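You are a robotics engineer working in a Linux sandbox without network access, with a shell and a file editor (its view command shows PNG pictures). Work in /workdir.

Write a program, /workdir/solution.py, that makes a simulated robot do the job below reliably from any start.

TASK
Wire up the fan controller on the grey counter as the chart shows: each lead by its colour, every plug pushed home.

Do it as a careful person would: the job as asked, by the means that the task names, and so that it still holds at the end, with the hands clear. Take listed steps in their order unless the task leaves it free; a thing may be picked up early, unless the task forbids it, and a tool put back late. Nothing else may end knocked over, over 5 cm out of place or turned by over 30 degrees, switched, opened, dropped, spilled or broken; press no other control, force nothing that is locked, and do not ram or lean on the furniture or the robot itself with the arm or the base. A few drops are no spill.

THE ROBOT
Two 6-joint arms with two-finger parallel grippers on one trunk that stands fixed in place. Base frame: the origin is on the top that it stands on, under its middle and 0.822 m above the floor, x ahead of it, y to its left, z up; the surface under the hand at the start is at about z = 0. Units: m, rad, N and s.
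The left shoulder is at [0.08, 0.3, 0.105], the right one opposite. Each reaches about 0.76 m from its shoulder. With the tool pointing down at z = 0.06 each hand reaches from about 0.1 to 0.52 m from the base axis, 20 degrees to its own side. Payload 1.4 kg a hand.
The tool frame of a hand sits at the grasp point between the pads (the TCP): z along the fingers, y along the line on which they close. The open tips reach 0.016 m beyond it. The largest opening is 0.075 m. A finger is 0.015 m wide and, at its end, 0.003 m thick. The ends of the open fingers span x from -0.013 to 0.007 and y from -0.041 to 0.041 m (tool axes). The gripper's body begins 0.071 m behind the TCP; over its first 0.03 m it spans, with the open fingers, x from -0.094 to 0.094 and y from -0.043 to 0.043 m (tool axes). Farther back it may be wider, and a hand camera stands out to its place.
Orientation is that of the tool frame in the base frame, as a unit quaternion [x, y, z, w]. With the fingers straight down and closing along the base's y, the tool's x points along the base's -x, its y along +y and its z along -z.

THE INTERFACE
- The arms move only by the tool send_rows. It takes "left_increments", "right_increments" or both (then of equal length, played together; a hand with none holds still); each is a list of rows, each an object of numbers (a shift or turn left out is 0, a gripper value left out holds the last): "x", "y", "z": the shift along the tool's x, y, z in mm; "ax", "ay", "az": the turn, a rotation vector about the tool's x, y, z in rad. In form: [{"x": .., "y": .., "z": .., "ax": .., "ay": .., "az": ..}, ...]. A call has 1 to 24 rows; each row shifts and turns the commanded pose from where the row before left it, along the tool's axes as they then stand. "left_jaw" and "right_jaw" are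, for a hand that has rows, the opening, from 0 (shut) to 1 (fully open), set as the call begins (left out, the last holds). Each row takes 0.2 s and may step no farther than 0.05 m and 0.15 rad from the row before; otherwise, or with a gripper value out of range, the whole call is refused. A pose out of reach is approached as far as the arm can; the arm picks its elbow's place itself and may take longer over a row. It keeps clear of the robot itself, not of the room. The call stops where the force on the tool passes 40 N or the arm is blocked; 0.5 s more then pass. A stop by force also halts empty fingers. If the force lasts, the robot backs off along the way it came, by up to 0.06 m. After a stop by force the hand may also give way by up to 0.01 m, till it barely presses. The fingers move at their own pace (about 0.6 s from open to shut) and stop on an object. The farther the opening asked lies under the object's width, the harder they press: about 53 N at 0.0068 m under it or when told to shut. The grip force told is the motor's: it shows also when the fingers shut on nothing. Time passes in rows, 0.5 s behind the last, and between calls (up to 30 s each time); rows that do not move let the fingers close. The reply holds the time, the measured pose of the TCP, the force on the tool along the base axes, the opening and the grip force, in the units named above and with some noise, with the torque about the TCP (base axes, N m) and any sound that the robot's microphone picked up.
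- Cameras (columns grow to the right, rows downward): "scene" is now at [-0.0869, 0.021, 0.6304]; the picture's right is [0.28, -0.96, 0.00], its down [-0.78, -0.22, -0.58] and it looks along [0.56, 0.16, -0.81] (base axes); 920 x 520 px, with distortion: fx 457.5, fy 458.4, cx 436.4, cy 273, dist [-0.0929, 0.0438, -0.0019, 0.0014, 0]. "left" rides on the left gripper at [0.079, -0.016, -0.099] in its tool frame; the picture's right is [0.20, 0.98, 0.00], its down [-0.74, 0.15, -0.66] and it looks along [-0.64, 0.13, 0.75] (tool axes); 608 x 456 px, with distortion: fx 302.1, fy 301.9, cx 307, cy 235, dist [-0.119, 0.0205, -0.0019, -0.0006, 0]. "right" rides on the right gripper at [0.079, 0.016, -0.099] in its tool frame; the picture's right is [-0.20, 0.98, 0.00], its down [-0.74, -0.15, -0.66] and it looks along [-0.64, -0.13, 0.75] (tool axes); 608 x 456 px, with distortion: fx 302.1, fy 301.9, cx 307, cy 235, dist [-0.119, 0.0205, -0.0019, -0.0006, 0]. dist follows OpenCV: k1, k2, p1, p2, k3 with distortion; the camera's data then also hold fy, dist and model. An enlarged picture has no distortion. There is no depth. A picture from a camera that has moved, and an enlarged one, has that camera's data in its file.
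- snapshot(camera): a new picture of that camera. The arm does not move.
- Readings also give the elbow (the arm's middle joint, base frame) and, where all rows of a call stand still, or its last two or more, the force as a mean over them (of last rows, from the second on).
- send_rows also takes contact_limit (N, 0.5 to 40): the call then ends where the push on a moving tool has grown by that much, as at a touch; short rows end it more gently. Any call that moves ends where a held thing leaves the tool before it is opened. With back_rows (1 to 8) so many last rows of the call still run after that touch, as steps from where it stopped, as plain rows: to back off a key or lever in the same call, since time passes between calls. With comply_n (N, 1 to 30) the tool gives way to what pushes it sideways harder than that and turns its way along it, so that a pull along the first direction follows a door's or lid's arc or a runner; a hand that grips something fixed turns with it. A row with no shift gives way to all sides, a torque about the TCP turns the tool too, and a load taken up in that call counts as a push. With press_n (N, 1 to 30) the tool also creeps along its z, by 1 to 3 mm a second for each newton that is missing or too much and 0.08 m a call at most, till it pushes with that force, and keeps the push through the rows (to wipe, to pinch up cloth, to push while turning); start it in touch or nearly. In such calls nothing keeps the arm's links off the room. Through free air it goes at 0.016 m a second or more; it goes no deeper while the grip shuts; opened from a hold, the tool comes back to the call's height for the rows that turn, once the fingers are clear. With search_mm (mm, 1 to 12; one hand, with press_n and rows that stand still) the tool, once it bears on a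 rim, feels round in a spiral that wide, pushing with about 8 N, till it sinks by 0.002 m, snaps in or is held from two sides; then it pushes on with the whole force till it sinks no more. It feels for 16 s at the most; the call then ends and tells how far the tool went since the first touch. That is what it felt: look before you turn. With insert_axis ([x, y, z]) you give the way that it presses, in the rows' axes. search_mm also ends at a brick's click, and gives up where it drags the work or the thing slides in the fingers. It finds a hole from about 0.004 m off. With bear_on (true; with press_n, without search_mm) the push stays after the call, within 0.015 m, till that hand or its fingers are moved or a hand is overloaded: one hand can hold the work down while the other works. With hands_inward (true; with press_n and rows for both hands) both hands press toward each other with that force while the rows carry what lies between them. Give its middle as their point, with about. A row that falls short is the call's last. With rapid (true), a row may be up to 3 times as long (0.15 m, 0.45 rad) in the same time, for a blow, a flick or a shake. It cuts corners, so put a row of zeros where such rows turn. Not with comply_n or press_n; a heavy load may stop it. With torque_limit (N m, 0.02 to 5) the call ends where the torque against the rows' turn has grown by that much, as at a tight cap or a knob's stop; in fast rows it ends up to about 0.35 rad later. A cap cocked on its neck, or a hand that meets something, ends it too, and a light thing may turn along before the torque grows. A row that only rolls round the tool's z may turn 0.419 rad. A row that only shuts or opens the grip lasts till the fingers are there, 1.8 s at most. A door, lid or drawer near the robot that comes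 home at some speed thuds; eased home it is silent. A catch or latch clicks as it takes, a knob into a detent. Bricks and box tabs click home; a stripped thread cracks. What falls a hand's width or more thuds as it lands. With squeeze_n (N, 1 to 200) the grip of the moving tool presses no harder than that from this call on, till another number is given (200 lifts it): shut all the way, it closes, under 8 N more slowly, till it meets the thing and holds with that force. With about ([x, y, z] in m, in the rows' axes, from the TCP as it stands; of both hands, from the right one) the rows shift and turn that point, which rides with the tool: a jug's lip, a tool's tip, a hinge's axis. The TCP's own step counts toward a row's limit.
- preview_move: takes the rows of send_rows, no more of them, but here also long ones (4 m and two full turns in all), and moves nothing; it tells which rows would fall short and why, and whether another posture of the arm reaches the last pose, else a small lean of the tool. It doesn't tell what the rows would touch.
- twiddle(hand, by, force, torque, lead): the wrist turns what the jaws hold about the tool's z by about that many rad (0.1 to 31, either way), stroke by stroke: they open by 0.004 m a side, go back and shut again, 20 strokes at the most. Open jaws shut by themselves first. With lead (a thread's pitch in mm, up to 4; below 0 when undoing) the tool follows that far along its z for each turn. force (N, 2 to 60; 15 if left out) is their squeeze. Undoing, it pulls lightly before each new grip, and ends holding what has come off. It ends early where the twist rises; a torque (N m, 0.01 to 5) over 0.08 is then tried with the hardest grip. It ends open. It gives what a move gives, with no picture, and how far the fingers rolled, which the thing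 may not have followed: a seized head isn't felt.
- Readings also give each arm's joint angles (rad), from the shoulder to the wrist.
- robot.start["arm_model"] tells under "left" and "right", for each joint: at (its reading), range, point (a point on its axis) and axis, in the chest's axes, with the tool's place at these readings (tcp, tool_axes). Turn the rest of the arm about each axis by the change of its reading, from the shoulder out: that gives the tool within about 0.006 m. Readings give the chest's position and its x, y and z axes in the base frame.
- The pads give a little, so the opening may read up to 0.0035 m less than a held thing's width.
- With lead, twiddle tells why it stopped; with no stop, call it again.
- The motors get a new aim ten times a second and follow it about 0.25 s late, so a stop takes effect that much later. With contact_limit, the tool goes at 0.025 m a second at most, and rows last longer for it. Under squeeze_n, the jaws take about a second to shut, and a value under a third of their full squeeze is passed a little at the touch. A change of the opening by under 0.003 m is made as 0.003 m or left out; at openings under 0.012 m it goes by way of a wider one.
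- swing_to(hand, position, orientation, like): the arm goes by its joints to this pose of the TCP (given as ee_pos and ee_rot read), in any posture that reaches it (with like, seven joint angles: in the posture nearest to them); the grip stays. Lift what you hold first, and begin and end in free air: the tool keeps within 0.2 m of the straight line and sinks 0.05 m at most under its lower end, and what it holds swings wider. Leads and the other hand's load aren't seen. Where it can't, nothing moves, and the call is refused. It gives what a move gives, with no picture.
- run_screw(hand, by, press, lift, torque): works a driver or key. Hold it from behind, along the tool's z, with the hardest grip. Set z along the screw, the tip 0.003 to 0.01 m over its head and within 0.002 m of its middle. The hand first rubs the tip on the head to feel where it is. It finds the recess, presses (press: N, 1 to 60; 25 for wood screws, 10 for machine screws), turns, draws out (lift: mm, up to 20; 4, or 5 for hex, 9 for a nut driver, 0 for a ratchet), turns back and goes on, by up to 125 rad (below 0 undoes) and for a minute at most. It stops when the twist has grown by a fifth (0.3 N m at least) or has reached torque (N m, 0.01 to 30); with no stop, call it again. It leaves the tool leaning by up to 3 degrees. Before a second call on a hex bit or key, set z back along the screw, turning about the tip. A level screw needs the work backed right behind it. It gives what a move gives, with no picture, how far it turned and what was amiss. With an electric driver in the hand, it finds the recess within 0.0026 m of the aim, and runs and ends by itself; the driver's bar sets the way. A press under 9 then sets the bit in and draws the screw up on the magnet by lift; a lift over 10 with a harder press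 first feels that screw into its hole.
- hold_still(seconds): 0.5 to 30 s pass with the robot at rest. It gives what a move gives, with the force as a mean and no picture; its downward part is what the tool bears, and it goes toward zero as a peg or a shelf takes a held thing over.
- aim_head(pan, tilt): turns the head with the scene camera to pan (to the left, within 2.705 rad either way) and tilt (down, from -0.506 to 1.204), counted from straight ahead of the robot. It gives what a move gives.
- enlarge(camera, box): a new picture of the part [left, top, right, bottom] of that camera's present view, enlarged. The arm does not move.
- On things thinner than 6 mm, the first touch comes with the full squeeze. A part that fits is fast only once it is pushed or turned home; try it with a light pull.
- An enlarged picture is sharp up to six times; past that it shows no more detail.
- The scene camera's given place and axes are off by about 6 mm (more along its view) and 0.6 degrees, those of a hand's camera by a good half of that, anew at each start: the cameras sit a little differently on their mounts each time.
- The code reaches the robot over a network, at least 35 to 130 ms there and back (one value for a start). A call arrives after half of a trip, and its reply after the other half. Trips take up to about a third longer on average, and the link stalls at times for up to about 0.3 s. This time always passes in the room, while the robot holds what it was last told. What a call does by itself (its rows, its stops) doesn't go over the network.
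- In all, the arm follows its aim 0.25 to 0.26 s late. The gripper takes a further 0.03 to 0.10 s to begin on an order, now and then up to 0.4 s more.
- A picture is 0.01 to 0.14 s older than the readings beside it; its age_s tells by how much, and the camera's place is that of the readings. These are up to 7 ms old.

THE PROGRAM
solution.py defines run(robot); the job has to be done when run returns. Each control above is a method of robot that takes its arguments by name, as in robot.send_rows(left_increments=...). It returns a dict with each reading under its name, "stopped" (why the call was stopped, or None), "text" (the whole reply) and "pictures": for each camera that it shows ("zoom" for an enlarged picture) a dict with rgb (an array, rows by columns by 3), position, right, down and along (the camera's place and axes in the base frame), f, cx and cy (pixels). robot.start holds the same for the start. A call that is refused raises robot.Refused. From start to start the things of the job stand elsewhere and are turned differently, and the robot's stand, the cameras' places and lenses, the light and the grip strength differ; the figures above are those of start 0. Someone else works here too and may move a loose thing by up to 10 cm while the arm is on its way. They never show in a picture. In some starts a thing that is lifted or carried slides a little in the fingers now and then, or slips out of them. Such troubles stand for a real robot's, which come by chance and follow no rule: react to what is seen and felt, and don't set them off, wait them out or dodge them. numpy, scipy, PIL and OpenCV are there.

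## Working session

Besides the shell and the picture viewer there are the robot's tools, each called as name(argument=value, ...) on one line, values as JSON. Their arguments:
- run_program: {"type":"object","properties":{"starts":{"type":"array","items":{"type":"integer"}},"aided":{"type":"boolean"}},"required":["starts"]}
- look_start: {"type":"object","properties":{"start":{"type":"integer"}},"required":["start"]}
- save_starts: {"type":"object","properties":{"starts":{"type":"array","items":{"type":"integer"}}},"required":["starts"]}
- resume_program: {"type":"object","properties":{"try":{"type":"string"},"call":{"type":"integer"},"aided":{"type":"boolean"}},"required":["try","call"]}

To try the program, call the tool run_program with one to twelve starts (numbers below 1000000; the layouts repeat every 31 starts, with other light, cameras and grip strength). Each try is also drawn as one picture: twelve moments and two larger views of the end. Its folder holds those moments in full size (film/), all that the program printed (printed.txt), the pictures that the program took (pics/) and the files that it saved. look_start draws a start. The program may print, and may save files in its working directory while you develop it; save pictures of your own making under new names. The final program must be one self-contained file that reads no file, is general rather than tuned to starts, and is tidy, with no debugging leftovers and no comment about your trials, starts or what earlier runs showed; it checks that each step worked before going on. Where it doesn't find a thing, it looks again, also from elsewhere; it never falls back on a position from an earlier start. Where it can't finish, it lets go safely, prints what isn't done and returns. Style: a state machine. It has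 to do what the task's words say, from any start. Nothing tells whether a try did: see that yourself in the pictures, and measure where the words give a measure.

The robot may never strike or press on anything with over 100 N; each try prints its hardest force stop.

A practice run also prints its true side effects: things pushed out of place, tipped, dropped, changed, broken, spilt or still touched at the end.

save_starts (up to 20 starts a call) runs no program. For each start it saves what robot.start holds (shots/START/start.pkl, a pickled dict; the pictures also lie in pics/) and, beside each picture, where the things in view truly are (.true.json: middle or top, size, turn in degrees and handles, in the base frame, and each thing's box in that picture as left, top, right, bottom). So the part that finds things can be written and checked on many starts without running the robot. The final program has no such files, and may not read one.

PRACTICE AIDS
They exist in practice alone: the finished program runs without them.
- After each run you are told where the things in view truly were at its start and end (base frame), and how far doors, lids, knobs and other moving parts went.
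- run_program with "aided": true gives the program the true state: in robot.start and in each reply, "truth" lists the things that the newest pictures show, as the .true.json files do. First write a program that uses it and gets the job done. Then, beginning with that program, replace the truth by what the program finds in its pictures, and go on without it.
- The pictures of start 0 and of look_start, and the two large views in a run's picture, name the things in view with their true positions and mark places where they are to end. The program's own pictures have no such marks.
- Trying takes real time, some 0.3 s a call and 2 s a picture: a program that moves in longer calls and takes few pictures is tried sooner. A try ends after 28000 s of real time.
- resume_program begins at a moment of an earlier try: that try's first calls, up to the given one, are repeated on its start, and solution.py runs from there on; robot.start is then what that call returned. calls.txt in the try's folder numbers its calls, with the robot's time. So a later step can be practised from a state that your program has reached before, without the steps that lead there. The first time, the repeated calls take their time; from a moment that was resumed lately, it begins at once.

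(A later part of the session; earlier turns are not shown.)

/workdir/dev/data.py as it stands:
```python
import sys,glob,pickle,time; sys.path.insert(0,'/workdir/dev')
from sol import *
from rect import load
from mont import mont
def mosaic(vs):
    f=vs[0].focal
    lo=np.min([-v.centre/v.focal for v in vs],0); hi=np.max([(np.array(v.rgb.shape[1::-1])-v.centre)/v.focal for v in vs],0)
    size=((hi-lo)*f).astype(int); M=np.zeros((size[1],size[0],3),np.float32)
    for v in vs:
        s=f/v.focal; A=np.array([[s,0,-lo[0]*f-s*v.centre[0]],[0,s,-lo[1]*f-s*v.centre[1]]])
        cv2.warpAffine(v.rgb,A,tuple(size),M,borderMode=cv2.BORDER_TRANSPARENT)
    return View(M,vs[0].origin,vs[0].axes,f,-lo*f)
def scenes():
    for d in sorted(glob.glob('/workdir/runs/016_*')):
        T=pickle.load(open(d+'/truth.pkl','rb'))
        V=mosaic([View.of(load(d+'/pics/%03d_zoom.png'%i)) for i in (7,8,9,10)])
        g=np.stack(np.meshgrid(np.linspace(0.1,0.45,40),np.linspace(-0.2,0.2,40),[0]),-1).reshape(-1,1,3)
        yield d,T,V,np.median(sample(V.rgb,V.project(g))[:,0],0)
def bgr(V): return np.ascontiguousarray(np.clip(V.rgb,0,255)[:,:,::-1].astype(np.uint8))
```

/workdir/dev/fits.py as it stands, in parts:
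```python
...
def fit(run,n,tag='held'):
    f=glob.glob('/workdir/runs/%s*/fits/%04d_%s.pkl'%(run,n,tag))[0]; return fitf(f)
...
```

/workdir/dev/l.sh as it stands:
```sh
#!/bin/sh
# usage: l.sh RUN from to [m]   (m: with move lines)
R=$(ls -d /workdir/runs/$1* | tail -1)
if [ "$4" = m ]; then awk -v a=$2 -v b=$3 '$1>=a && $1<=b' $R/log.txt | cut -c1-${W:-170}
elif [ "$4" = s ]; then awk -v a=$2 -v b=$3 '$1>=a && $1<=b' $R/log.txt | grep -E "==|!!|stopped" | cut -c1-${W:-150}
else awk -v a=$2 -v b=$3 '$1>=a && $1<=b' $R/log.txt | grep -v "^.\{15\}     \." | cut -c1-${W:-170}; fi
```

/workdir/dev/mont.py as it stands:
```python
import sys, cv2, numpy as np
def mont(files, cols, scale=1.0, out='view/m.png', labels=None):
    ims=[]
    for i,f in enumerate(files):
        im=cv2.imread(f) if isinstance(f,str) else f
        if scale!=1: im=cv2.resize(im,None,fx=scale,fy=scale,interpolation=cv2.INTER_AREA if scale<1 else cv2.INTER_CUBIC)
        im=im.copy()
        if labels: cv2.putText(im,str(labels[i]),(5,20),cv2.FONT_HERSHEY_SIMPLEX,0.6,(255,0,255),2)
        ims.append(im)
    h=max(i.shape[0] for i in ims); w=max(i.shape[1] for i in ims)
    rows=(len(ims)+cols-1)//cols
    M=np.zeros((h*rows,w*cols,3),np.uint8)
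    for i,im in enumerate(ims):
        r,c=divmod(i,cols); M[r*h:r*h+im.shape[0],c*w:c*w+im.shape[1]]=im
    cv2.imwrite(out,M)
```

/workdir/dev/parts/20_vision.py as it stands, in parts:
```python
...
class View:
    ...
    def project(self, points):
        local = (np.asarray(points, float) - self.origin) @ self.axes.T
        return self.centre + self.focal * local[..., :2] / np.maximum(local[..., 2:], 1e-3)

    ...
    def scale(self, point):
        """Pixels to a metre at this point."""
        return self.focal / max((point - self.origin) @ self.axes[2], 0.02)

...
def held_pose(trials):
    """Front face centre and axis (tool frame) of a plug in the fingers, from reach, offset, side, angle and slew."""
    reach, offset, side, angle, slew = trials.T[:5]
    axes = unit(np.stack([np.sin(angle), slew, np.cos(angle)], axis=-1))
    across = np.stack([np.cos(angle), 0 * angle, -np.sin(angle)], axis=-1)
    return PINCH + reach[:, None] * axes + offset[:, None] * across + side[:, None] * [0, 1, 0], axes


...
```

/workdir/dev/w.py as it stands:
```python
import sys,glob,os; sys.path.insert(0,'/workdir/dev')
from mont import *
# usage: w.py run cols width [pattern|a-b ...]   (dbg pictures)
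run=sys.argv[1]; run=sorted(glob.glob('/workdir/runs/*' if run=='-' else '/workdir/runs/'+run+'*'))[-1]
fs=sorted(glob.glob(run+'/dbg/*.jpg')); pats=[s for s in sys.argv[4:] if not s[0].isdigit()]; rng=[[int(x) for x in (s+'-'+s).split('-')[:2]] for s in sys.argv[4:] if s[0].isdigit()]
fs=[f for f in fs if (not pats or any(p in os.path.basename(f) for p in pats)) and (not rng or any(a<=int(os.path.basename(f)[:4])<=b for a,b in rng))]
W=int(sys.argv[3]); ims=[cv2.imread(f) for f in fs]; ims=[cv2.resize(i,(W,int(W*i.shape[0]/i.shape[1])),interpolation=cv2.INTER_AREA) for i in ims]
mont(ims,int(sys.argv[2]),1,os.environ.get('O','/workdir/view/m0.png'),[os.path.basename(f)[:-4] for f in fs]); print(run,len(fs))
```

```bash
cd /workdir && W=130 sh dev/l.sh 039 0 999 s | head -120
```

```text
   0    0    0 == prepare None None 
  16   16   10 == survey None None 
  20   16   15 == pick red controller POWER left at [238.  50.   6.] cost 0.90 tilt 0 roll 0 flip 1 (array([175.,  75.,   6.]), -1
  30   38   22 == lay_down red controller POWER left
  34   46   27 == survey red controller POWER left
  40   54   34 == pick red controller POWER left at [186.  83.   6.] cost 0.32 tilt 32 roll 0 flip 0 
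  51   73   45 == stand red controller POWER left
  62   92   64 == stand red controller POWER left
  62   92   64 == carry red controller POWER left
  65   97   71 == aim red controller POWER left
  77  111   85 == push red controller POWER left
  94  131  103 == stand red controller POWER left
 107  150  122 == stand red controller POWER left
 107  150  122 == carry red controller POWER left
 110  156  128 == aim red controller POWER left
 112  158  131 == push red controller POWER left
 129  178  147 == aim red controller POWER left
 133  183  151 == push red controller POWER left
 148  201  168 == stand red controller POWER left
 148  201  168 !! Setback the plug cannot be stood up in the fingers
 148  201  168 == recover red controller POWER left
 150  205  170 == lay_down red controller POWER left
 154  215  181 == survey red controller POWER left
 160  222  189 == pick red controller POWER left at [257.  96.   7.] cost 0.36 tilt 23 roll 0 flip 0 
 171  243  201 == stand red controller POWER left
 182  259  217 == stand red controller POWER left
 182  259  217 == carry red controller POWER left
 185  265  224 == aim red controller POWER left
 189  270  230 == push red controller POWER left
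 202  285  244 == release red controller POWER left
 205  290  248 == survey red controller POWER left
 210  295  253 == pick red battery POWER right at [210.  54.   8.] cost 0.46 tilt 13 roll -14 flip 0 
 221  312  261 == stand red battery POWER right
 231  328  275 == stand red battery POWER right
 231  328  275 == carry red battery POWER right
 234  333  280 == aim red battery POWER right
 238  338  286 == push red battery POWER right
 257  363  315 == aim red battery POWER right
 265  372  328 == push red battery POWER right
 282  394  357 == release red battery POWER right
 285  400  363 == survey red battery POWER right
 290  404  369 == pick blue controller FAN left at [231. 345.   6.] cost 0.32 tilt 32 roll 0 flip 0 
 300  418  376 == stand blue controller FAN left
 309  434  391 == stand blue controller FAN left
 309  434  391 == carry blue controller FAN left
 312  438  395 == aim blue controller FAN left
 314  440  397 == push blue controller FAN left
 320  447  404 == aim blue controller FAN left
 326  454  413 == push blue controller FAN left
 332  460  421 == aim blue controller FAN left
 338  467  430 == push blue controller FAN left
 346  476  439 == aim blue controller FAN left
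 352  482  447 == push blue controller FAN left
 358  489  455 == aim blue controller FAN left
 362  493  460 == push blue controller FAN left
 369  501  470 == aim blue controller FAN left
 371  504  472 == push blue controller FAN left
 377  510  479 == aim blue controller FAN left
 377  510  479 !! Setback the plug does not go in
 377  510  479 == recover blue controller FAN left
 379  514  483 == lay_down blue controller FAN left
 383  524  492 == survey blue controller FAN left
 389  532  498 == pick blue controller FAN left at [377. 335.   7.] cost 0.41 tilt 13 roll 0 flip 0 
 399  548  506 == stand blue controller FAN left
 410  565  523 == stand blue controller FAN left
 410  565  523 == carry blue controller FAN left
 413  569  527 == aim blue controller FAN left
 417  574  532 == push blue controller FAN left
 429  588  544 == release blue controller FAN left
 432  594  546 == survey blue controller FAN left
 437  598  551 == pick blue blower FAN left at [247. 110.   6.] cost 0.36 tilt 23 roll 0 flip 0 
 448  618  561 == stand blue blower FAN left
 460  636  577 == stand blue blower FAN left
 460  636  577 == carry blue blower FAN left
 463  642  583 == aim blue blower FAN left
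 471  653  595 == push blue blower FAN left
 487  672  616 == release blue blower FAN left
 490  678  620 == survey blue blower FAN left
 495  683  629 == pick white controller ALARM right at [ 410. -106.    5.] cost 1.04 tilt -29 roll 0 flip 1 (array([275.,   0.,   
 498  695  633 !! Setback the plug is not where it was
 498  695  633 == recover white controller ALARM right
 500  700  635 == survey white controller ALARM right
 505  705  644 == pick white controller ALARM right at [ 409. -106.    6.] cost 1.34 tilt 29 roll 0 flip 0 (array([225., 150.,   6
 514  724  654 == lay_down white controller ALARM right
 520  741  671 == survey white controller ALARM right
 526  749  679 == pick white controller ALARM left at [214. 148.   5.] cost 0.41 tilt 13 roll 0 flip 0 
 529  760  684 == pick white controller ALARM left at [216. 146.   5.] cost 0.26 tilt 17 roll 0 flip 0 
 533  766  688 !! Setback the plug is not where it was
 533  766  688 == recover white controller ALARM left
 535  769  689 == survey white controller ALARM left
 541  775  696 == pick white controller ALARM left at [214. 148.   5.] cost 0.81 tilt 13 roll 0 flip 0 
 544  786  701 !! Setback the plug is not where it was
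 544  786  701 == recover white controller ALARM left
 546  790  702 == survey white controller ALARM left
 551  795  709 == pick white controller ALARM left at [214. 148.   5.] cost 1.14 tilt 0 roll 0 flip 1 (array([175., 150.,   6.]), 
 554  809  716 !! Setback the plug is not where it was
 554  809  716 == recover white controller ALARM left
 556  813  717 == survey white controller ALARM left
 562  822  726 == pick white controller ALARM right at [214. 148.   6.] cost 1.30 tilt -14 roll 0 flip 0 (array([175., 175.,   6.]
 572  843  739 == lay_down white controller ALARM right
 576  853  747 == survey white controller ALARM right
 582  859  756 == pick white controller ALARM left at [175. 174.   2.] cost 0.36 tilt 23 roll 0 flip 0 
 585  871  761 !! Setback the plug is not where it was
 585  871  761 == recover white controller ALARM left
 587  875  763 == survey white controller ALARM left
 592  880  771 == pick white controller ALARM left at [172. 172.  10.] cost 0.77 tilt 32 roll 14 flip 0 
 595  892  776 !! Setback the plug is not where it was
 595  892  776 == recover white controller ALARM left
 597  896  777 == survey white controller ALARM left
 602  901  785 == pick white buzzer ALARM left at [175. 174.   2.] cost 1.10 tilt 0 roll 0 flip 1 (array([175., 175.,   6.]), -149
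 605  914  791 !! Setback the plug is not where it was
 605  914  791 == recover white buzzer ALARM left
 607  918  792 == survey white buzzer ALARM left
 613  927  801 == pick white buzzer ALARM right at [172. 172.  10.] cost 1.26 tilt -14 roll 0 flip 0 (array([175., 175.,   6.]), -
 616  939  807 !! Setback the plug is not where it was
 616  939  807 == recover white buzzer ALARM right
 618  943  808 == survey white buzzer ALARM right
 624  950  816 == pick white buzzer ALARM left at [424. -39.   6.] cost 1.31 tilt -29 roll 14 flip 1 (array([275.,   0.,   6.]), 1
 628  966  822 !! Setback the plug is not where it was
 628  966  822 == recover white buzzer ALARM left
```

```bash
cd /workdir && sh dev/l.sh 039 50 148 | cut -c1-150; sh dev/l.sh 039 300 377 | cut -c1-150
```

```text
  51   73   45   held 1.06 [20.  -2.4  0.1] [ 56.7  -0.3 -10.5]
  51   73   45 == stand red controller POWER left
  62   92   64   held 0.96 [22.6 -4.7 -0.8] [ 20.1   1.6 -28.7]
  62   92   64 == stand red controller POWER left
  62   92   64 == carry red controller POWER left
  65   97   71   held 0.92 [22.9 -4.8 -0.7] [ 20.5   1.7 -28.3]
  65   97   71   ring 0.91 moved [-2.2  2.3 -2.7] to_hole [  0.8  -2.1 -21.6] F [-0.8 -0.8  0.7] n [1.3 3.9] plug [-1.9 -5.5]
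  65   97   71 == aim red controller POWER left
  67  100   74   held 0.91 [22.9 -4.8 -0.7] [ 20.5   1.7 -28.3]
  67  100   74   ring 0.81 moved [-0.  -1.1  1. ] to_hole [-1.7 -1.6 -3.5] F [-0.6  0.   0.3] n [ 0.4 -0.1] plug [-0.6 -0. ]
  69  102   76   held 0.92 [22.9 -4.8 -0.7] [ 20.5   1.7 -28.3]
  69  102   76   ring 0.81 moved [-0.8 -0.9  0.1] to_hole [-0.8 -1.4 -2.7] F [ 0.5  0.8 -0.7] n [-0.1 -0.1] plug [-0.4  0. ]
  71  104   78   held 0.96 [22.9 -5.3 -0.6] [ 21.7   2.  -27.7]
  71  104   78   ring 0.82 moved [ 0.1  0.3 -0.4] to_hole [ 0.8  1.3 -5.5] F [-0.1  0.6  0.8] n [-0. -0.] plug [ 0.4 -0.7]
  73  107   80   held 0.95 [22.9 -5.3 -0.6] [ 21.7   2.  -27.7]
  73  107   80   ring 0.82 moved [ 0.4  0.4 -0.2] to_hole [ 1.6  1.  -4.1] F [0.8 1.4 0.4] n [ 0.  -0.1] plug [ 0.6 -0.8]
  75  109   82   held 0.95 [22.9 -5.3 -0.6] [ 21.7   2.  -27.7]
  75  109   82   ring 0.82 moved [0.4 0.3 0.7] to_hole [ 1.4  0.4 -3.6] F [0.1 1.7 1.5] n [0.  0.1] plug [ 0.6 -0.7]
  77  111   85   held 0.94 [22.9 -5.3 -0.6] [ 21.7   2.  -27.7]
  77  111   85   ring 0.83 moved [-0.2  0.  -0.4] to_hole [ 0.1  1.1 -4.4] F [-0.2  0.   0.7] n [-0.   0.1] plug [ 0.4 -0.5]
  77  111   85 == push red controller POWER left
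  92  127   99   held 0.48 [20.7 -6.2  0.4] [20.9  2.3 16.4]
  92  127   99   held 0.93 [15.5 -4.3 -0.6] [80.4  0.5 28.7]
  92  127   99   ring 0.76 moved [-0.8  1.9 -2.4] to_hole [ 2.6 -2.7  0.1] F [-0.5 -0.8 14.1] n [ 0.3 -0.4] plug [ 34.3 -31.9]
  94  131  103   held 0.90 [15.5 -4.3 -0.6] [80.4  0.5 28.7]
  94  131  103   ring 0.79 moved [ 1.1 -1.9  3.5] to_hole [ 15.5 -15.5 -16.6] F [-0.3 -0.4 -0.7] n [0.  0.2] plug [ 36.1 -33.2]
  94  131  103 == stand red controller POWER left
 107  150  122   held 0.97 [20.6 -5.8 -0.7] [ 25.8   0.3 -29.3]
 107  150  122 == stand red controller POWER left
 107  150  122 == carry red controller POWER left
 110  156  128   held 0.93 [21.  -6.1 -0.6] [ 26.2   0.2 -28.8]
 110  156  128   ring 0.92 moved [-0.4 -1.2  0.4] to_hole [  2.9  -4.7 -16.9] F [ 0.3 -0.6  0.2] n [1.4 3.7] plug [-0.8 -4.2]
 110  156  128 == aim red controller POWER left
 112  158  131   held 0.93 [21.  -6.1 -0.6] [ 26.2   0.2 -28.8]
 112  158  131   ring 0.86 moved [ 0.1 -0.1 -0.1] to_hole [-0.1 -0.6 -4.1] F [0.  0.1 0.4] n [0.1 0. ] plug [-0.3 -0.4]
 112  158  131 == push red controller POWER left
 118  164  136   held 0.95 [20.8 -6.6 -0.6] [ 27.    0.3 -28.4]
 118  164  136   ring 0.72 moved [ 0.5  1.7 -1.4] to_hole [-0.3 -0.4  3.1] F [-1.  -1.1 13.6] n [ 0.2 -0.2] plug [-0.  -0.7]
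 127  176  145   held 0.94 [20.6 -6.  -0.5] [ 27.9   0.  -28.5]
 127  176  145   ring 0.71 moved [-0.1 -1.4  0.7] to_hole [-1.   0.4  4.1] F [-3.9  2.4  9.5] n [ 0.1 -0. ] plug [ 0.4 -0.8]
 129  178  147   held 0.92 [20.9 -6.6 -0.6] [ 29.2   0.6 -28.3]
 129  178  147   ring 0.85 moved [0.3 0.  1.4] to_hole [ 2.5 -2.1 -6.1] F [-0.3  0.5 -1.5] n [0.1 0.1] plug [ 1.  -2.2]
 129  178  147 == aim red controller POWER left
 131  181  149   held 0.94 [20.9 -6.6 -0.6] [ 29.2   0.6 -28.3]
 131  181  149   ring 0.84 moved [-0.3 -0.4 -0.4] to_hole [ 2.7 -2.  -6. ] F [0.2 0.5 1.4] n [-0.2 -0. ] plug [ 0.7 -0.3]
 133  183  151   held 0.93 [20.9 -6.6 -0.6] [ 29.2   0.6 -28.3]
 133  183  151   ring 0.83 moved [-0.4 -0.2  0.1] to_hole [ 0.8 -0.3 -5. ] F [0.1 0.5 1.1] n [-0.1  0. ] plug [ 0.9 -0.2]
 133  183  151 == push red controller POWER left
 146  196  162   held 0.43 [18.7 -7.4  0.7] [28.1  1.  26.2]
 146  196  163   held 1.00 [13.6 -7.9  0.2] [ 89.7  -0.6 -28.4]
 146  196  163   ring 0.74 moved [-1.5  3.6 -2.5] to_hole [ 1.7 -0.4 -4. ] F [ 0.9 -2.4 15.9] n [ 0.3 -0.5] plug [ 35.4 -31.8]
 148  201  168   held 0.96 [13.6 -7.9  0.2] [ 89.7  -0.6 -28.4]
 148  201  168   ring 0.78 moved [ 0.8 -2.8  4.8] to_hole [  8.8 -10.   -9.6] F [ 0.9 -0.1 -0.3] n [-0.2  0.3] plug [ 37.2 -33.3]
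 148  201  168 == stand red controller POWER left
 148  201  168 !! Setback the plug cannot be stood up in the fingers
 148  201  168 == recover red controller POWER left
 300  418  376   held 1.07 [19.2 -2.7 -0. ] [ 56.6  -0.3 -15. ]
 300  418  376 == stand blue controller FAN left
 309  434  391   held 0.92 [22.5 -4.4 -0.7] [ 19.3   1.  -28.7]
 309  434  391   held 0.98 [22.  -7.7 -0.3] [ 28.7  -0.1 -28.5]
 309  434  391 == stand blue controller FAN left
 309  434  391 == carry blue controller FAN left
 312  438  395   held 0.90 [22.5 -4.4 -0.7] [ 19.3   1.  -28.7]
 312  438  395   ring 0.90 moved [-0.2 -1.3 -0.1] to_hole [  4.   -4.8 -17. ] F [ 0.9 -0.4  1.3] n [1.4 3.9] plug [-1.8 -4.6]
 312  438  395 == aim blue controller FAN left
 314  440  397   held 0.95 [22.5 -4.4 -0.7] [ 19.3   1.  -28.7]
 314  440  397   ring 0.81 moved [ 0.9 -0.   0.5] to_hole [ 0.4 -0.6 -3.2] F [0.1 0.  0.2] n [ 0.1 -0.2] plug [-0.1 -0.2]
 314  440  397 == push blue controller FAN left
 318  444  401   held 0.95 [22.8 -4.5 -0.6] [ 19.1   1.1 -27.7]
 318  444  401   ring 0.71 moved [-0.5  0.8 -1.3] to_hole [ 0.8 -1.   0.5] F [ 0.   0.3 12.8] n [-0.1 -0.2] plug [-0.2 -0.1]
 320  447  404   held 0.93 [22.8 -4.5 -0.6] [ 19.1   1.1 -27.7]
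 320  447  404   ring 0.82 moved [ 0.8 -0.8  1.4] to_hole [-1.   0.5 -2.7] F [-0.8  1.4 -0.7] n [0.1 0.1] plug [-0.4  0.2]
 320  447  404 == aim blue controller FAN left
 322  449  407   held 0.95 [22.8 -4.5 -0.6] [ 19.1   1.1 -27.7]
 322  449  407   ring 0.82 moved [-0.6 -0.5  0. ] to_hole [ 2.5 -0.6 -5.3] F [ 0.2 -0.4  0.8] n [-0.1 -0.1] plug [0.  0.2]
 324  451  410   held 0.93 [22.8 -4.5 -0.6] [ 19.1   1.1 -27.7]
 324  451  410   ring 0.82 moved [ 0.2  0.4 -0.4] to_hole [ 1.   0.2 -4.7] F [-0.1  0.6 -0.1] n [ 0. -0.] plug [0.2 0.3]
 326  454  413   held 0.93 [22.8 -4.5 -0.6] [ 19.1   1.1 -27.7]
 326  454  413   ring 0.82 moved [ 0.2 -0.1  0.1] to_hole [ 0.2  0.3 -4.3] F [0.2 0.2 0.3] n [-0.1 -0. ] plug [0.2 0.2]
 326  454  413 == push blue controller FAN left
 330  458  418   held 0.94 [22.8 -4.5 -0.6] [ 19.1   1.1 -27.7]
 330  458  418   ring 0.70 moved [-0.   0.8 -1.3] to_hole [ 1.1 -0.4  0.1] F [-0.5  0.5 12. ] n [ 0.1 -0.2] plug [0.2 0.2]
 332  460  421   held 0.96 [22.7 -4.3 -0.7] [ 19.6   1.3 -27.8]
 332  460  421   ring 0.83 moved [ 0.3 -0.7  1.6] to_hole [-1.8  1.4 -4.1] F [-1.2  0.5 -1.1] n [-0.1  0.1] plug [ 0. -0.]
 332  460  421 == aim blue controller FAN left
 334  462  424   held 0.97 [22.7 -4.3 -0.7] [ 19.6   1.3 -27.8]
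 334  462  424   ring 0.81 moved [ 0.1  0.4 -0.1] to_hole [ 2.4 -1.2 -4.9] F [-0.2  0.9  0. ] n [-0.2  0.1] plug [ 0.4 -0.2]
 336  465  427   held 0.96 [22.7 -4.3 -0.7] [ 19.6   1.3 -27.8]
 336  465  427   ring 0.82 moved [-0.1  0.3  0. ] to_hole [ 1.3 -0.6 -4.6] F [0.  0.3 0.3] n [0.1 0. ] plug [ 0.5 -0.2]
 338  467  430   held 0.94 [22.7 -4.3 -0.7] [ 19.6   1.3 -27.8]
 338  467  430   ring 0.82 moved [-0.2 -0.6 -0.3] to_hole [ 0.1 -0.5 -3.8] F [-0.2 -0.8  0.3] n [ 0.1 -0. ] plug [ 0.5 -0.1]
 338  467  430 == push blue controller FAN left
 344  473  435   held 0.95 [22.3 -4.7 -0.6] [ 20.    1.2 -27.7]
 344  473  435   ring 0.70 moved [-0.4  0.4 -1.6] to_hole [-1.2  0.4  2. ] F [-0.1 -0.5 14.1] n [ 0.1 -0.2] plug [ 0.2 -0.2]
 346  476  439   held 0.93 [22.3 -4.7 -0.6] [ 20.    1.2 -27.7]
 346  476  439   ring 0.84 moved [ 0.6 -0.1  2.2] to_hole [-0.5  0.1 -5.8] F [ 0.6  0.1 -0.4] n [0.1 0.2] plug [ 0.3 -0.2]
 346  476  439 == aim blue controller FAN left
 348  478  442   held 0.92 [22.3 -4.7 -0.6] [ 20.    1.2 -27.7]
 348  478  442   ring 0.83 moved [-0.1 -0.5 -0.7] to_hole [ 1.3 -1.  -6.4] F [ 0.1 -0.1 -0.1] n [0.  0.1] plug [ 0.5 -0.4]
 350  480  444   held 0.93 [22.3 -4.7 -0.6] [ 20.    1.2 -27.7]
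 350  480  444   ring 0.82 moved [0.2 1.  0. ] to_hole [ 0.8 -0.7 -3.5] F [0.8 0.6 0. ] n [ 0.1 -0.1] plug [ 0.6 -0.4]
 352  482  447   held 0.93 [22.3 -4.7 -0.6] [ 20.    1.2 -27.7]
 352  482  447   ring 0.82 moved [-0.6 -1.   0.3] to_hole [ 0.3 -0.2 -3.9] F [-0.4 -0.2  0.6] n [-0.1  0.1] plug [ 0.7 -0.3]
 352  482  447 == push blue controller FAN left
 356  486  452   held 0.95 [22.3 -4.7 -0.6] [ 20.    1.2 -27.7]
 356  486  452   ring 0.70 moved [-0.1  1.  -1.3] to_hole [ 0.4 -0.5  0.2] F [ 0.   0.2 12.6] n [-0.  -0.1] plug [ 0.4 -0.5]
 358  489  455   held 0.91 [22.3 -4.7 -0.6] [ 20.    1.2 -27.7]
 358  489  455   ring 0.82 moved [ 0.6 -0.7  1.4] to_hole [ 0.1 -0.3 -2.7] F [ 0.   0.6 -0.6] n [-0.   0.1] plug [ 0.6 -0.5]
 358  489  455 == aim blue controller FAN left
 360  491  458   held 0.96 [22.2 -4.7 -0.7] [ 21.2   1.2 -27.9]
 360  491  458   ring 0.84 moved [-0.3 -0.  -0.5] to_hole [-0.4 -0.2 -7.1] F [0.1 0.6 0.9] n [0.1 0.1] plug [ 1.3 -1.3]
 362  493  460   held 0.94 [22.2 -4.7 -0.7] [ 21.2   1.2 -27.9]
 362  493  460   ring 0.82 moved [ 0.3 -0.1  0.6] to_hole [ 1.  -0.1 -3.8] F [ 0.6 -0.1 -0.3] n [-0.2  0.1] plug [0.4 0.1]
 362  493  460 == push blue controller FAN left
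 367  499  466   held 0.97 [21.8 -4.8 -0.6] [ 22.5   1.1 -28. ]
 367  499  466   ring 0.70 moved [-0.5  1.  -1.8] to_hole [ 1.5 -1.2 -0.3] F [-1.4  0.2 13.6] n [ 0.1 -0.3] plug [ 0.9 -0.7]
 369  501  470   held 0.93 [21.8 -4.8 -0.6] [ 22.5   1.1 -28. ]
 369  501  470   ring 0.82 moved [ 0.4 -1.3  2. ] to_hole [ 0.6 -0.5 -2.8] F [-1.   0.2 -0.2] n [-0.1  0.1] plug [ 1.7 -0.8]
 369  501  470 == aim blue controller FAN left
 371  504  472   held 0.93 [21.8 -4.8 -0.6] [ 22.5   1.1 -28. ]
 371  504  472   ring 0.86 moved [-0.  -0.2 -0. ] to_hole [ 0.7  0.1 -4.9] F [-0.4  1.8 -0.4] n [0.1 0.1] plug [-0.1  0.2]
 371  504  472 == push blue controller FAN left
 375  508  476   held 0.96 [21.8 -4.8 -0.6] [ 22.5   1.1 -28. ]
 375  508  476   ring 0.72 moved [ 0.   0.6 -1.4] to_hole [ 1.1 -0.9  0. ] F [-0.8  0.  12.2] n [ 0.3 -0.1] plug [-0.3 -0. ]
 377  510  479   held 0.98 [21.9 -5.1 -0.6] [ 23.9   1.  -28.1]
 377  510  479   ring 0.83 moved [-0.  -0.6  1.7] to_hole [-0.9  0.6 -4.7] F [-0.3  0.7 -1.3] n [-0.3  0.1] plug [ 0.7 -0.6]
 377  510  479 == aim blue controller FAN left
 377  510  479 !! Setback the plug does not go in
 377  510  479 == recover blue controller FAN left
```

```bash
cd /workdir && python dev/w.py 039 5 380 held 305-377
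```

```text
/workdir/runs/039_start0 27
```

View /workdir/view/m0.png

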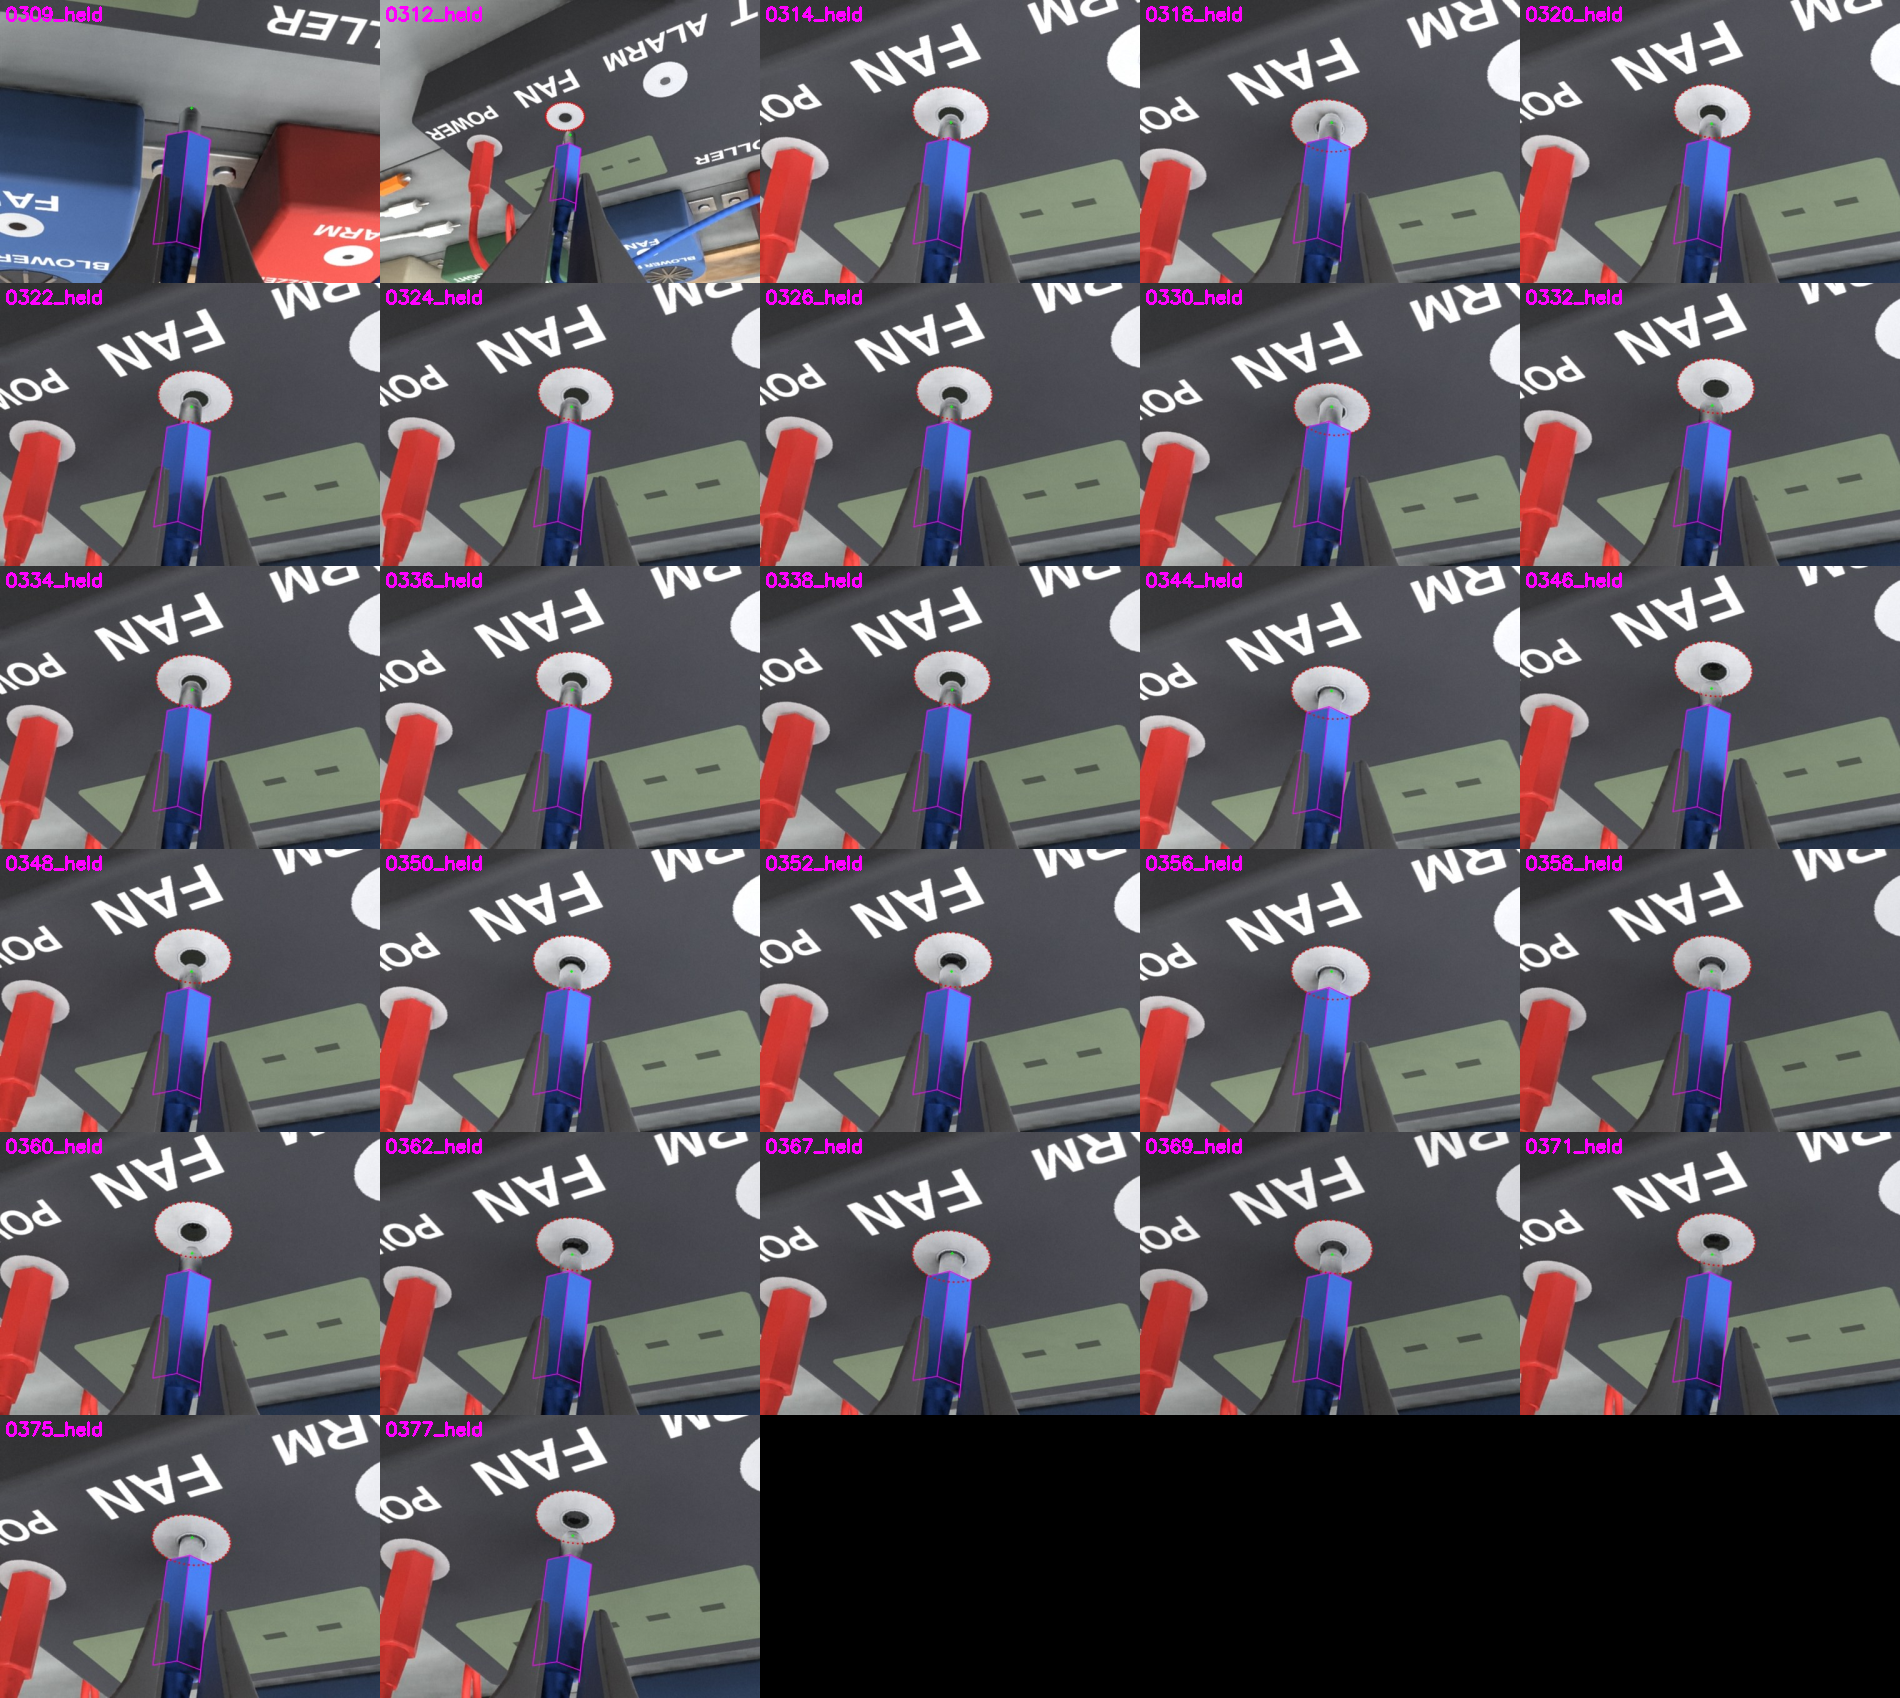

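```bash
cd /workdir && cat dev/fits.py && cat dev/mont.py && ls runs/039_start0/fits | sed -n 1,5p
```

```text
import sys; sys.path.insert(0,'/workdir/dev')
from data import *
np.set_printoptions(precision=2,suppress=True,linewidth=200)
def fit(run,n,tag='held'):
    f=glob.glob('/workdir/runs/%s*/fits/%04d_%s.pkl'%(run,n,tag))[0]; return fitf(f)
def fitf(f):
    j,o,a,fo,c,grey,colour,(args,r)=pickle.load(open(f,'rb'))
    return View(cv2.imdecode(j,1)[:,:,::-1].astype(np.float32),o,a,fo,c),grey,colour,args,r
def draw(view,p,colour):
    im=bgr(view)
    A,B=[c[0] for c in ridge_points(view,*held_pose(p[None]),p[5:],(0,BODY))]
    for a,b in [*zip(A,B),*zip(A,A[1:]),*zip(B,B[1:])]: cv2.line(im,tuple((a*16).astype(int)),tuple((b*16).astype(int)),(255,0,255),1,cv2.LINE_AA,4)
    return im
def pic(run,call):
    d=sorted(glob.glob('/workdir/runs/%s*'%run))[-1]
    ks=[int(l.split()[0]) for l in open(d+'/calls.txt') if l.split()[-1]=='enlarge']
    fs=sorted(glob.glob(d+'/pics/*_zoom.png'),key=lambda f:int(f.split('/')[-1].split('_')[0]))
    return View.of(load(fs[ks.index(call)-len(ks)]))
def counter_at(run,n):
    d=pickle.load(open(glob.glob('/workdir/runs/%s*/st/%d.pkl'%(run,n))[0],'rb')); c=Counter(None); vars(c).update(d['counter'])
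    (j,*cam),fixed=pickle.load(open(d['view'],'rb')); c.view=View(cv2.imdecode(j,1)[:,:,::-1].astype(np.float32),*cam)
    c.fixed_colours={k:np.unpackbits(v)[:s[0]*s[1]].reshape(s)>0 for k,(v,s) in fixed.items()}; c.maps={}
    return c,d
def crop(V,p,half=70):
    u=np.maximum(V.project(p).astype(int)-half,0); return View(V.rgb[u[1]:u[1]+2*half,u[0]:u[0]+2*half],V.origin,V.axes,V.focal,V.centre-u)
import sys, cv2, numpy as np
def mont(files, cols, scale=1.0, out='view/m.png', labels=None):
    ims=[]
    for i,f in enumerate(files):
        im=cv2.imread(f) if isinstance(f,str) else f
        if scale!=1: im=cv2.resize(im,None,fx=scale,fy=scale,interpolation=cv2.INTER_AREA if scale<1 else cv2.INTER_CUBIC)
        im=im.copy()
        if labels: cv2.putText(im,str(labels[i]),(5,20),cv2.FONT_HERSHEY_SIMPLEX,0.6,(255,0,255),2)
        ims.append(im)
    h=max(i.shape[0] for i in ims); w=max(i.shape[1] for i in ims)
    rows=(len(ims)+cols-1)//cols
    M=np.zeros((h*rows,w*cols,3),np.uint8)
    for i,im in enumerate(ims):
        r,c=divmod(i,cols); M[r*h:r*h+im.shape[0],c*w:c*w+im.shape[1]]=im
    cv2.imwrite(out,M)
0023_loose.pkl
0025_loose.pkl
0028_loose.pkl
0043_loose.pkl
0045_loose.pkl
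```

```bash
cd /workdir && cat > dev/z.py <<'E'
# z.py RUN cols calls... : zoomed raw crops round the ring
import sys; sys.path.insert(0,'/workdir/dev')
from fits import *; from mont import mont
run=sys.argv[1]; ims=[]; ns=[int(a) for a in sys.argv[3:]]
for n in ns:
    V,grey,col,args,r=fit(run,n,'ring'); u=V.project(r[0]).astype(int); h=int(0.013*V.scale(r[0]))
    im=bgr(V)[max(u[1]-int(.7*h),0):u[1]+int(1.1*h),max(u[0]-h,0):u[0]+h]; ims.append(cv2.resize(im,(360,324),interpolation=cv2.INTER_CUBIC))
mont(ims,int(sys.argv[2]),1,'/workdir/view/m0.png',ns)
E
python dev/z.py 039 4 312 314 318 330 344 356 367 375; sh dev/l.sh 039 314 320 m;  sh dev/l.sh 039 352 356 m; sh dev/l.sh 039 413 429 m
```

```text
 314  440  397   held 0.95 [22.5 -4.4 -0.7] [ 19.3   1.  -28.7]
 314  440  397   ring 0.81 moved [ 0.9 -0.   0.5] to_hole [ 0.4 -0.6 -3.2] F [0.1 0.  0.2] n [ 0.1 -0.2] plug [-0.1 -0.2]
 314  440  397 == push blue controller FAN left
 315  442  398      . send_ l 3  p [327.4  83.6  85.6] F [-0.9  1.1  6.1] w 10.0 
 316  443  400      . send_ l 5  p [327.2  84.8  85.1] F [-0.5  0.2  8.6] w 10.0 
 317  444  401      . send_ l 3  p [327.   84.5  84.7] F [ 0.   0.3 12.8] w 10.0 
 318  444  401   held 0.95 [22.8 -4.5 -0.6] [ 19.1   1.1 -27.7]
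 318  444  401   ring 0.71 moved [-0.5  0.8 -1.3] to_hole [ 0.8 -1.   0.5] F [ 0.   0.3 12.8] n [-0.1 -0.2] plug [-0.2 -0.1]
 319  447  403      . send_ l 8  p [329.9  82.2  88.8] F [-0.8  1.4 -0.7] w 10.0 
 320  447  404   held 0.93 [22.8 -4.5 -0.6] [ 19.1   1.1 -27.7]
 320  447  404   ring 0.82 moved [ 0.8 -0.8  1.4] to_hole [-1.   0.5 -2.7] F [-0.8  1.4 -0.7] n [0.1 0.1] plug [-0.4  0.2]
 320  447  404 == aim blue controller FAN left
 352  482  447   held 0.93 [22.3 -4.7 -0.6] [ 20.    1.2 -27.7]
 352  482  447   ring 0.82 moved [-0.6 -1.   0.3] to_hole [ 0.3 -0.2 -3.9] F [-0.4 -0.2  0.6] n [-0.1  0.1] plug [ 0.7 -0.3]
 352  482  447 == push blue controller FAN left
 353  484  449      . send_ l 3  p [330.7  81.   83.4] F [0.  0.7 4.9] w 10.0 
 354  485  451      . send_ l 4  p [330.3  81.6  82.4] F [-0.6  0.4  9.7] w 10.0 
 355  486  452      . send_ l 3  p [330.4  82.5  82. ] F [ 0.   0.2 12.6] w 10.0 
 356  486  452   held 0.95 [22.3 -4.7 -0.6] [ 20.    1.2 -27.7]
 356  486  452   ring 0.70 moved [-0.1  1.  -1.3] to_hole [ 0.4 -0.5  0.2] F [ 0.   0.2 12.6] n [-0.  -0.1] plug [ 0.4 -0.5]
 413  569  527   held 0.93 [23.2 -5.8 -0.5] [ 26.1   1.2 -28.2]
 413  569  527   ring 0.92 moved [ 0.1 -0.6  0.3] to_hole [  4.4  -2.5 -15.4] F [-0.1  0.5  0.5] n [1.2 3.7] plug [-1.7 -4.6]
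 413  569  527 == aim blue controller FAN left
 414  571  529      . send_ l 7  p [326.4  85.8  90. ] F [-0.1 -0.1  0.5] w 10.0 
 415  571  530   held 0.97 [23.2 -5.8 -0.5] [ 26.1   1.2 -28.2]
 415  571  530   ring 0.85 moved [0.8 0.1 0.4] to_hole [-0.  -1.3 -3.2] F [-0.1 -0.1  0.5] n [0.1 0.1] plug [-0.1 -0.2]
 416  574  531      . send_ l 8  p [326.8  83.3  91.1] F [-0.1  0.   0.9] w 10.0 
 417  574  532   held 0.99 [23.2 -5.8 -0.5] [ 26.1   1.2 -28.2]
 417  574  532   ring 0.83 moved [-0.5 -0.9  0.1] to_hole [-0.9  0.5 -4.3] F [-0.1  0.   0.9] n [ 0.1 -0.1] plug [-0.1 -0.1]
 417  574  532 == push blue controller FAN left
 418  575  533      . send_ l 3  p [325.5  84.5  86.1] F [-0.5  0.9  3.4] w 10.0 
 419  577  534      . send_ l 5  p [325.1  84.3  84.2] F [-1.2  1.   4.1] w 10.0 
 420  578  535      . send_ l 2  p [324.9  84.6  82.7] F [0.3 0.2 7.9] w 10.0 
 421  579  536      . send_ l 4  p [325.7  85.9  81.7] F [-0.1  0.5 10.7] w 10.0 
 422  580  536      . send_ l 3  p [325.1  85.6  80.9] F [-1.   0.1 11.3] w 10.0 
 423  581  537      . send_ l 2  p [324.5  85.2  79.9] F [-1.1  1.1 13. ] w 10.0 
 424  581  538   held 0.94 [23.5 -6.5 -0.4] [ 25.8   1.1 -27.2]
 424  581  538   ring 0.70 moved [-0.5  0.9 -2.1] to_hole [ 0.2 -0.3  5.1] F [-1.1  1.1 13. ] n [ 0.1 -0.2] plug [-0.3 -0.2]
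 425  582  539      . send_ l 3  p [324.2  85.2  76.3] F [ 0.1  0.  10.6] w 10.0 ['heard: snap']
 426  584  540      . send_ l 3  p [324.8  85.6  75.7] F [-2.4  1.8 15.1] w 10.0 
 427  585  541      . send_ l 4  p [324.7  86.8  75.4] F [-2.7  1.1 18.5] w 10.0 
 428  588  543      . send_ l 12  p [325.5  84.3  77.6] F [-2.8  2.   2.8] w 10.0 
 429  588  544   held 0.96 [23.5 -6.5 -0.4] [ 25.8   1.1 -27.2]
 429  588  544   ring 0.70 moved [ 0.8 -0.8  1.7] to_hole [-0.  -0.2  9.1] F [-2.8  2.   2.8] n [-0.1  0. ] plug [-0.4 -0.2]
 429  588  544 == release blue controller FAN left
```

View /workdir/view/m0.png

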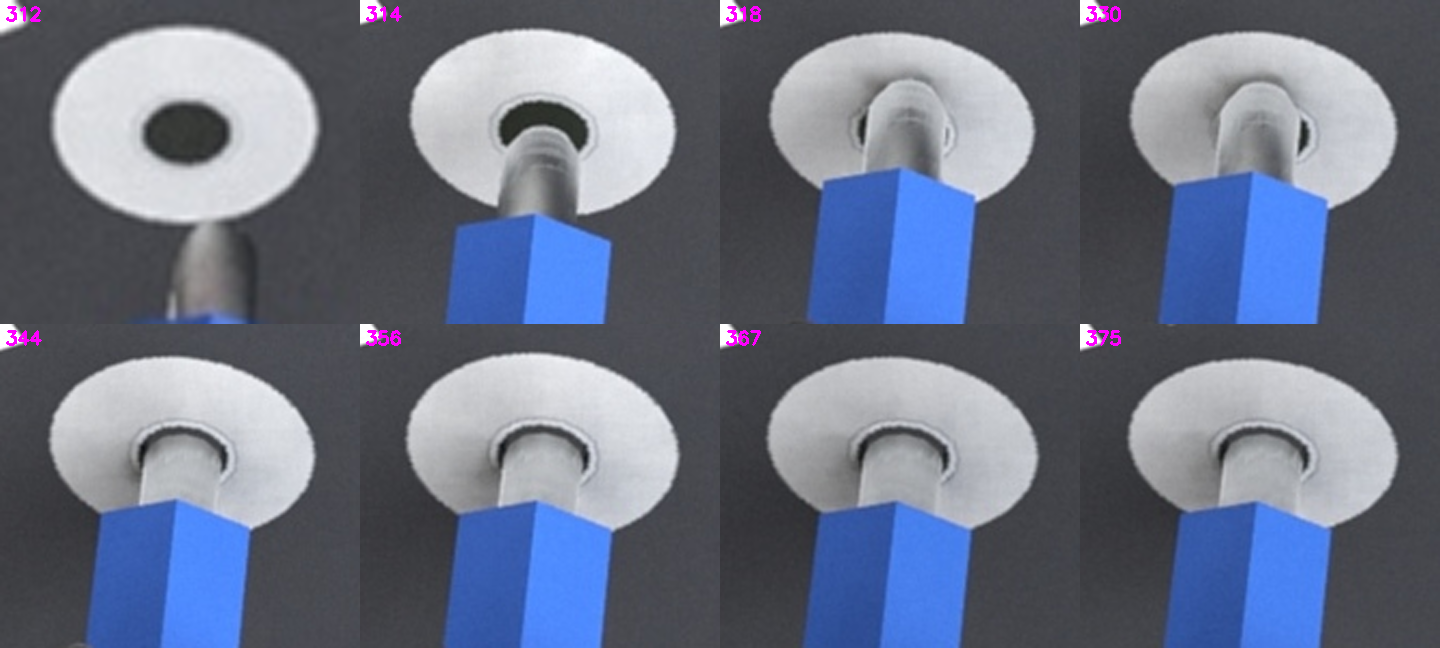

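```bash
cd /workdir && sed -n 78,116p dev/parts/20_vision.py | head -60; cat > /tmp/p1.py <<'E'
import sys; sys.path.insert(0,'/workdir/dev')
from fits import *; from mont import mont
ims=[];lab=[]
import glob
for run,n in [('039',62),('039',107),('039',182),('039',231),('039',309),('039',410),('039',460)]+[('039',int(f.split('/')[-1][:4])) for f in sorted(glob.glob('/workdir/runs/039*/fits/0[6-9]*_held.pkl'))][::9][:5]:
    V,grey,col,args,r=fit(run,n); u=V.project(held_pose(r[0][None]-[0.008,0,0,0,0,0])[0][0]).astype(int)
    im=(255*(bgr(V)/255.)**0.6).astype(np.uint8); x=max(u[0]-150,0); y=max(u[1]-270,0)
    ims.append(im[y:y+520,x:x+300]); lab.append('%d %.0f'%(n,np.degrees(r[0][3]))); print(V.rgb.shape,V.scale(PINCH))
mont(ims,6,1,'/workdir/view/m0.png',lab)
E
python /tmp/p1.py | head -2
```

```text
        shared = inside & (rgb[..., 0] > 0)
        rgb[inside] = part[inside] * (np.median(rgb[shared] / part[shared], axis=0) if shared.any() else 1)
    return View(rgb, views[0].origin, views[0].axes, focal, -low * focal)


def sample(image, pixels):
    """The image's values at any array of pixels."""
    count = pixels.size // 2
    rows = np.zeros((-(-count // 1024), 1024, 2), np.float32)
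    rows.reshape(-1, 2)[:count] = pixels.reshape(-1, 2)
    values = cv2.remap(image, rows, None, cv2.INTER_LINEAR).reshape(-1, *image.shape[2:])
    return values[:count].reshape(pixels.shape[:-1] + image.shape[2:])


def widen(edges, sigma):
    """An edge map whose edges are felt from farther off."""
    return cv2.GaussianBlur(edges, (0, 0), sigma) * np.hypot(1, sigma / 1.2) if sigma else edges


def edge_support(edges, starts, ends, count):
    """Mean edge strength along image segments, counting only edges that run along them."""
    steps = (np.arange(count)[:, None] + 0.5) / count
    tensor = sample(edges, starts[..., None, :] + (ends - starts)[..., None, :] * steps).mean(axis=-2)
    dx, dy = np.moveaxis(unit(ends - starts), -1, 0)
    return tensor[..., 0] * dy * dy - 2 * tensor[..., 1] * dx * dy + tensor[..., 2] * dx * dx


def climb(score, start, spread, rounds=10, count=160):
    """Cross-entropy search for the parameters with the highest score."""
    random = np.random.default_rng(1)
    best = mean = np.array(start, float)
    spread = np.array(spread, float)
    shape, top = np.eye(len(mean)), -np.inf
    for _ in range(rounds):
        steps = random.standard_normal((count, len(mean))) @ np.linalg.cholesky(shape).T
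        trials = np.vstack([best, mean, mean + steps * spread])
        scores = score(trials)
        order = np.argsort(-scores)[:count // 7]
        best, top = trials[order[0]], scores[order[0]]
(454, 608, 3) 7362.244369650408
(454, 608, 3) 7383.225402336787
```

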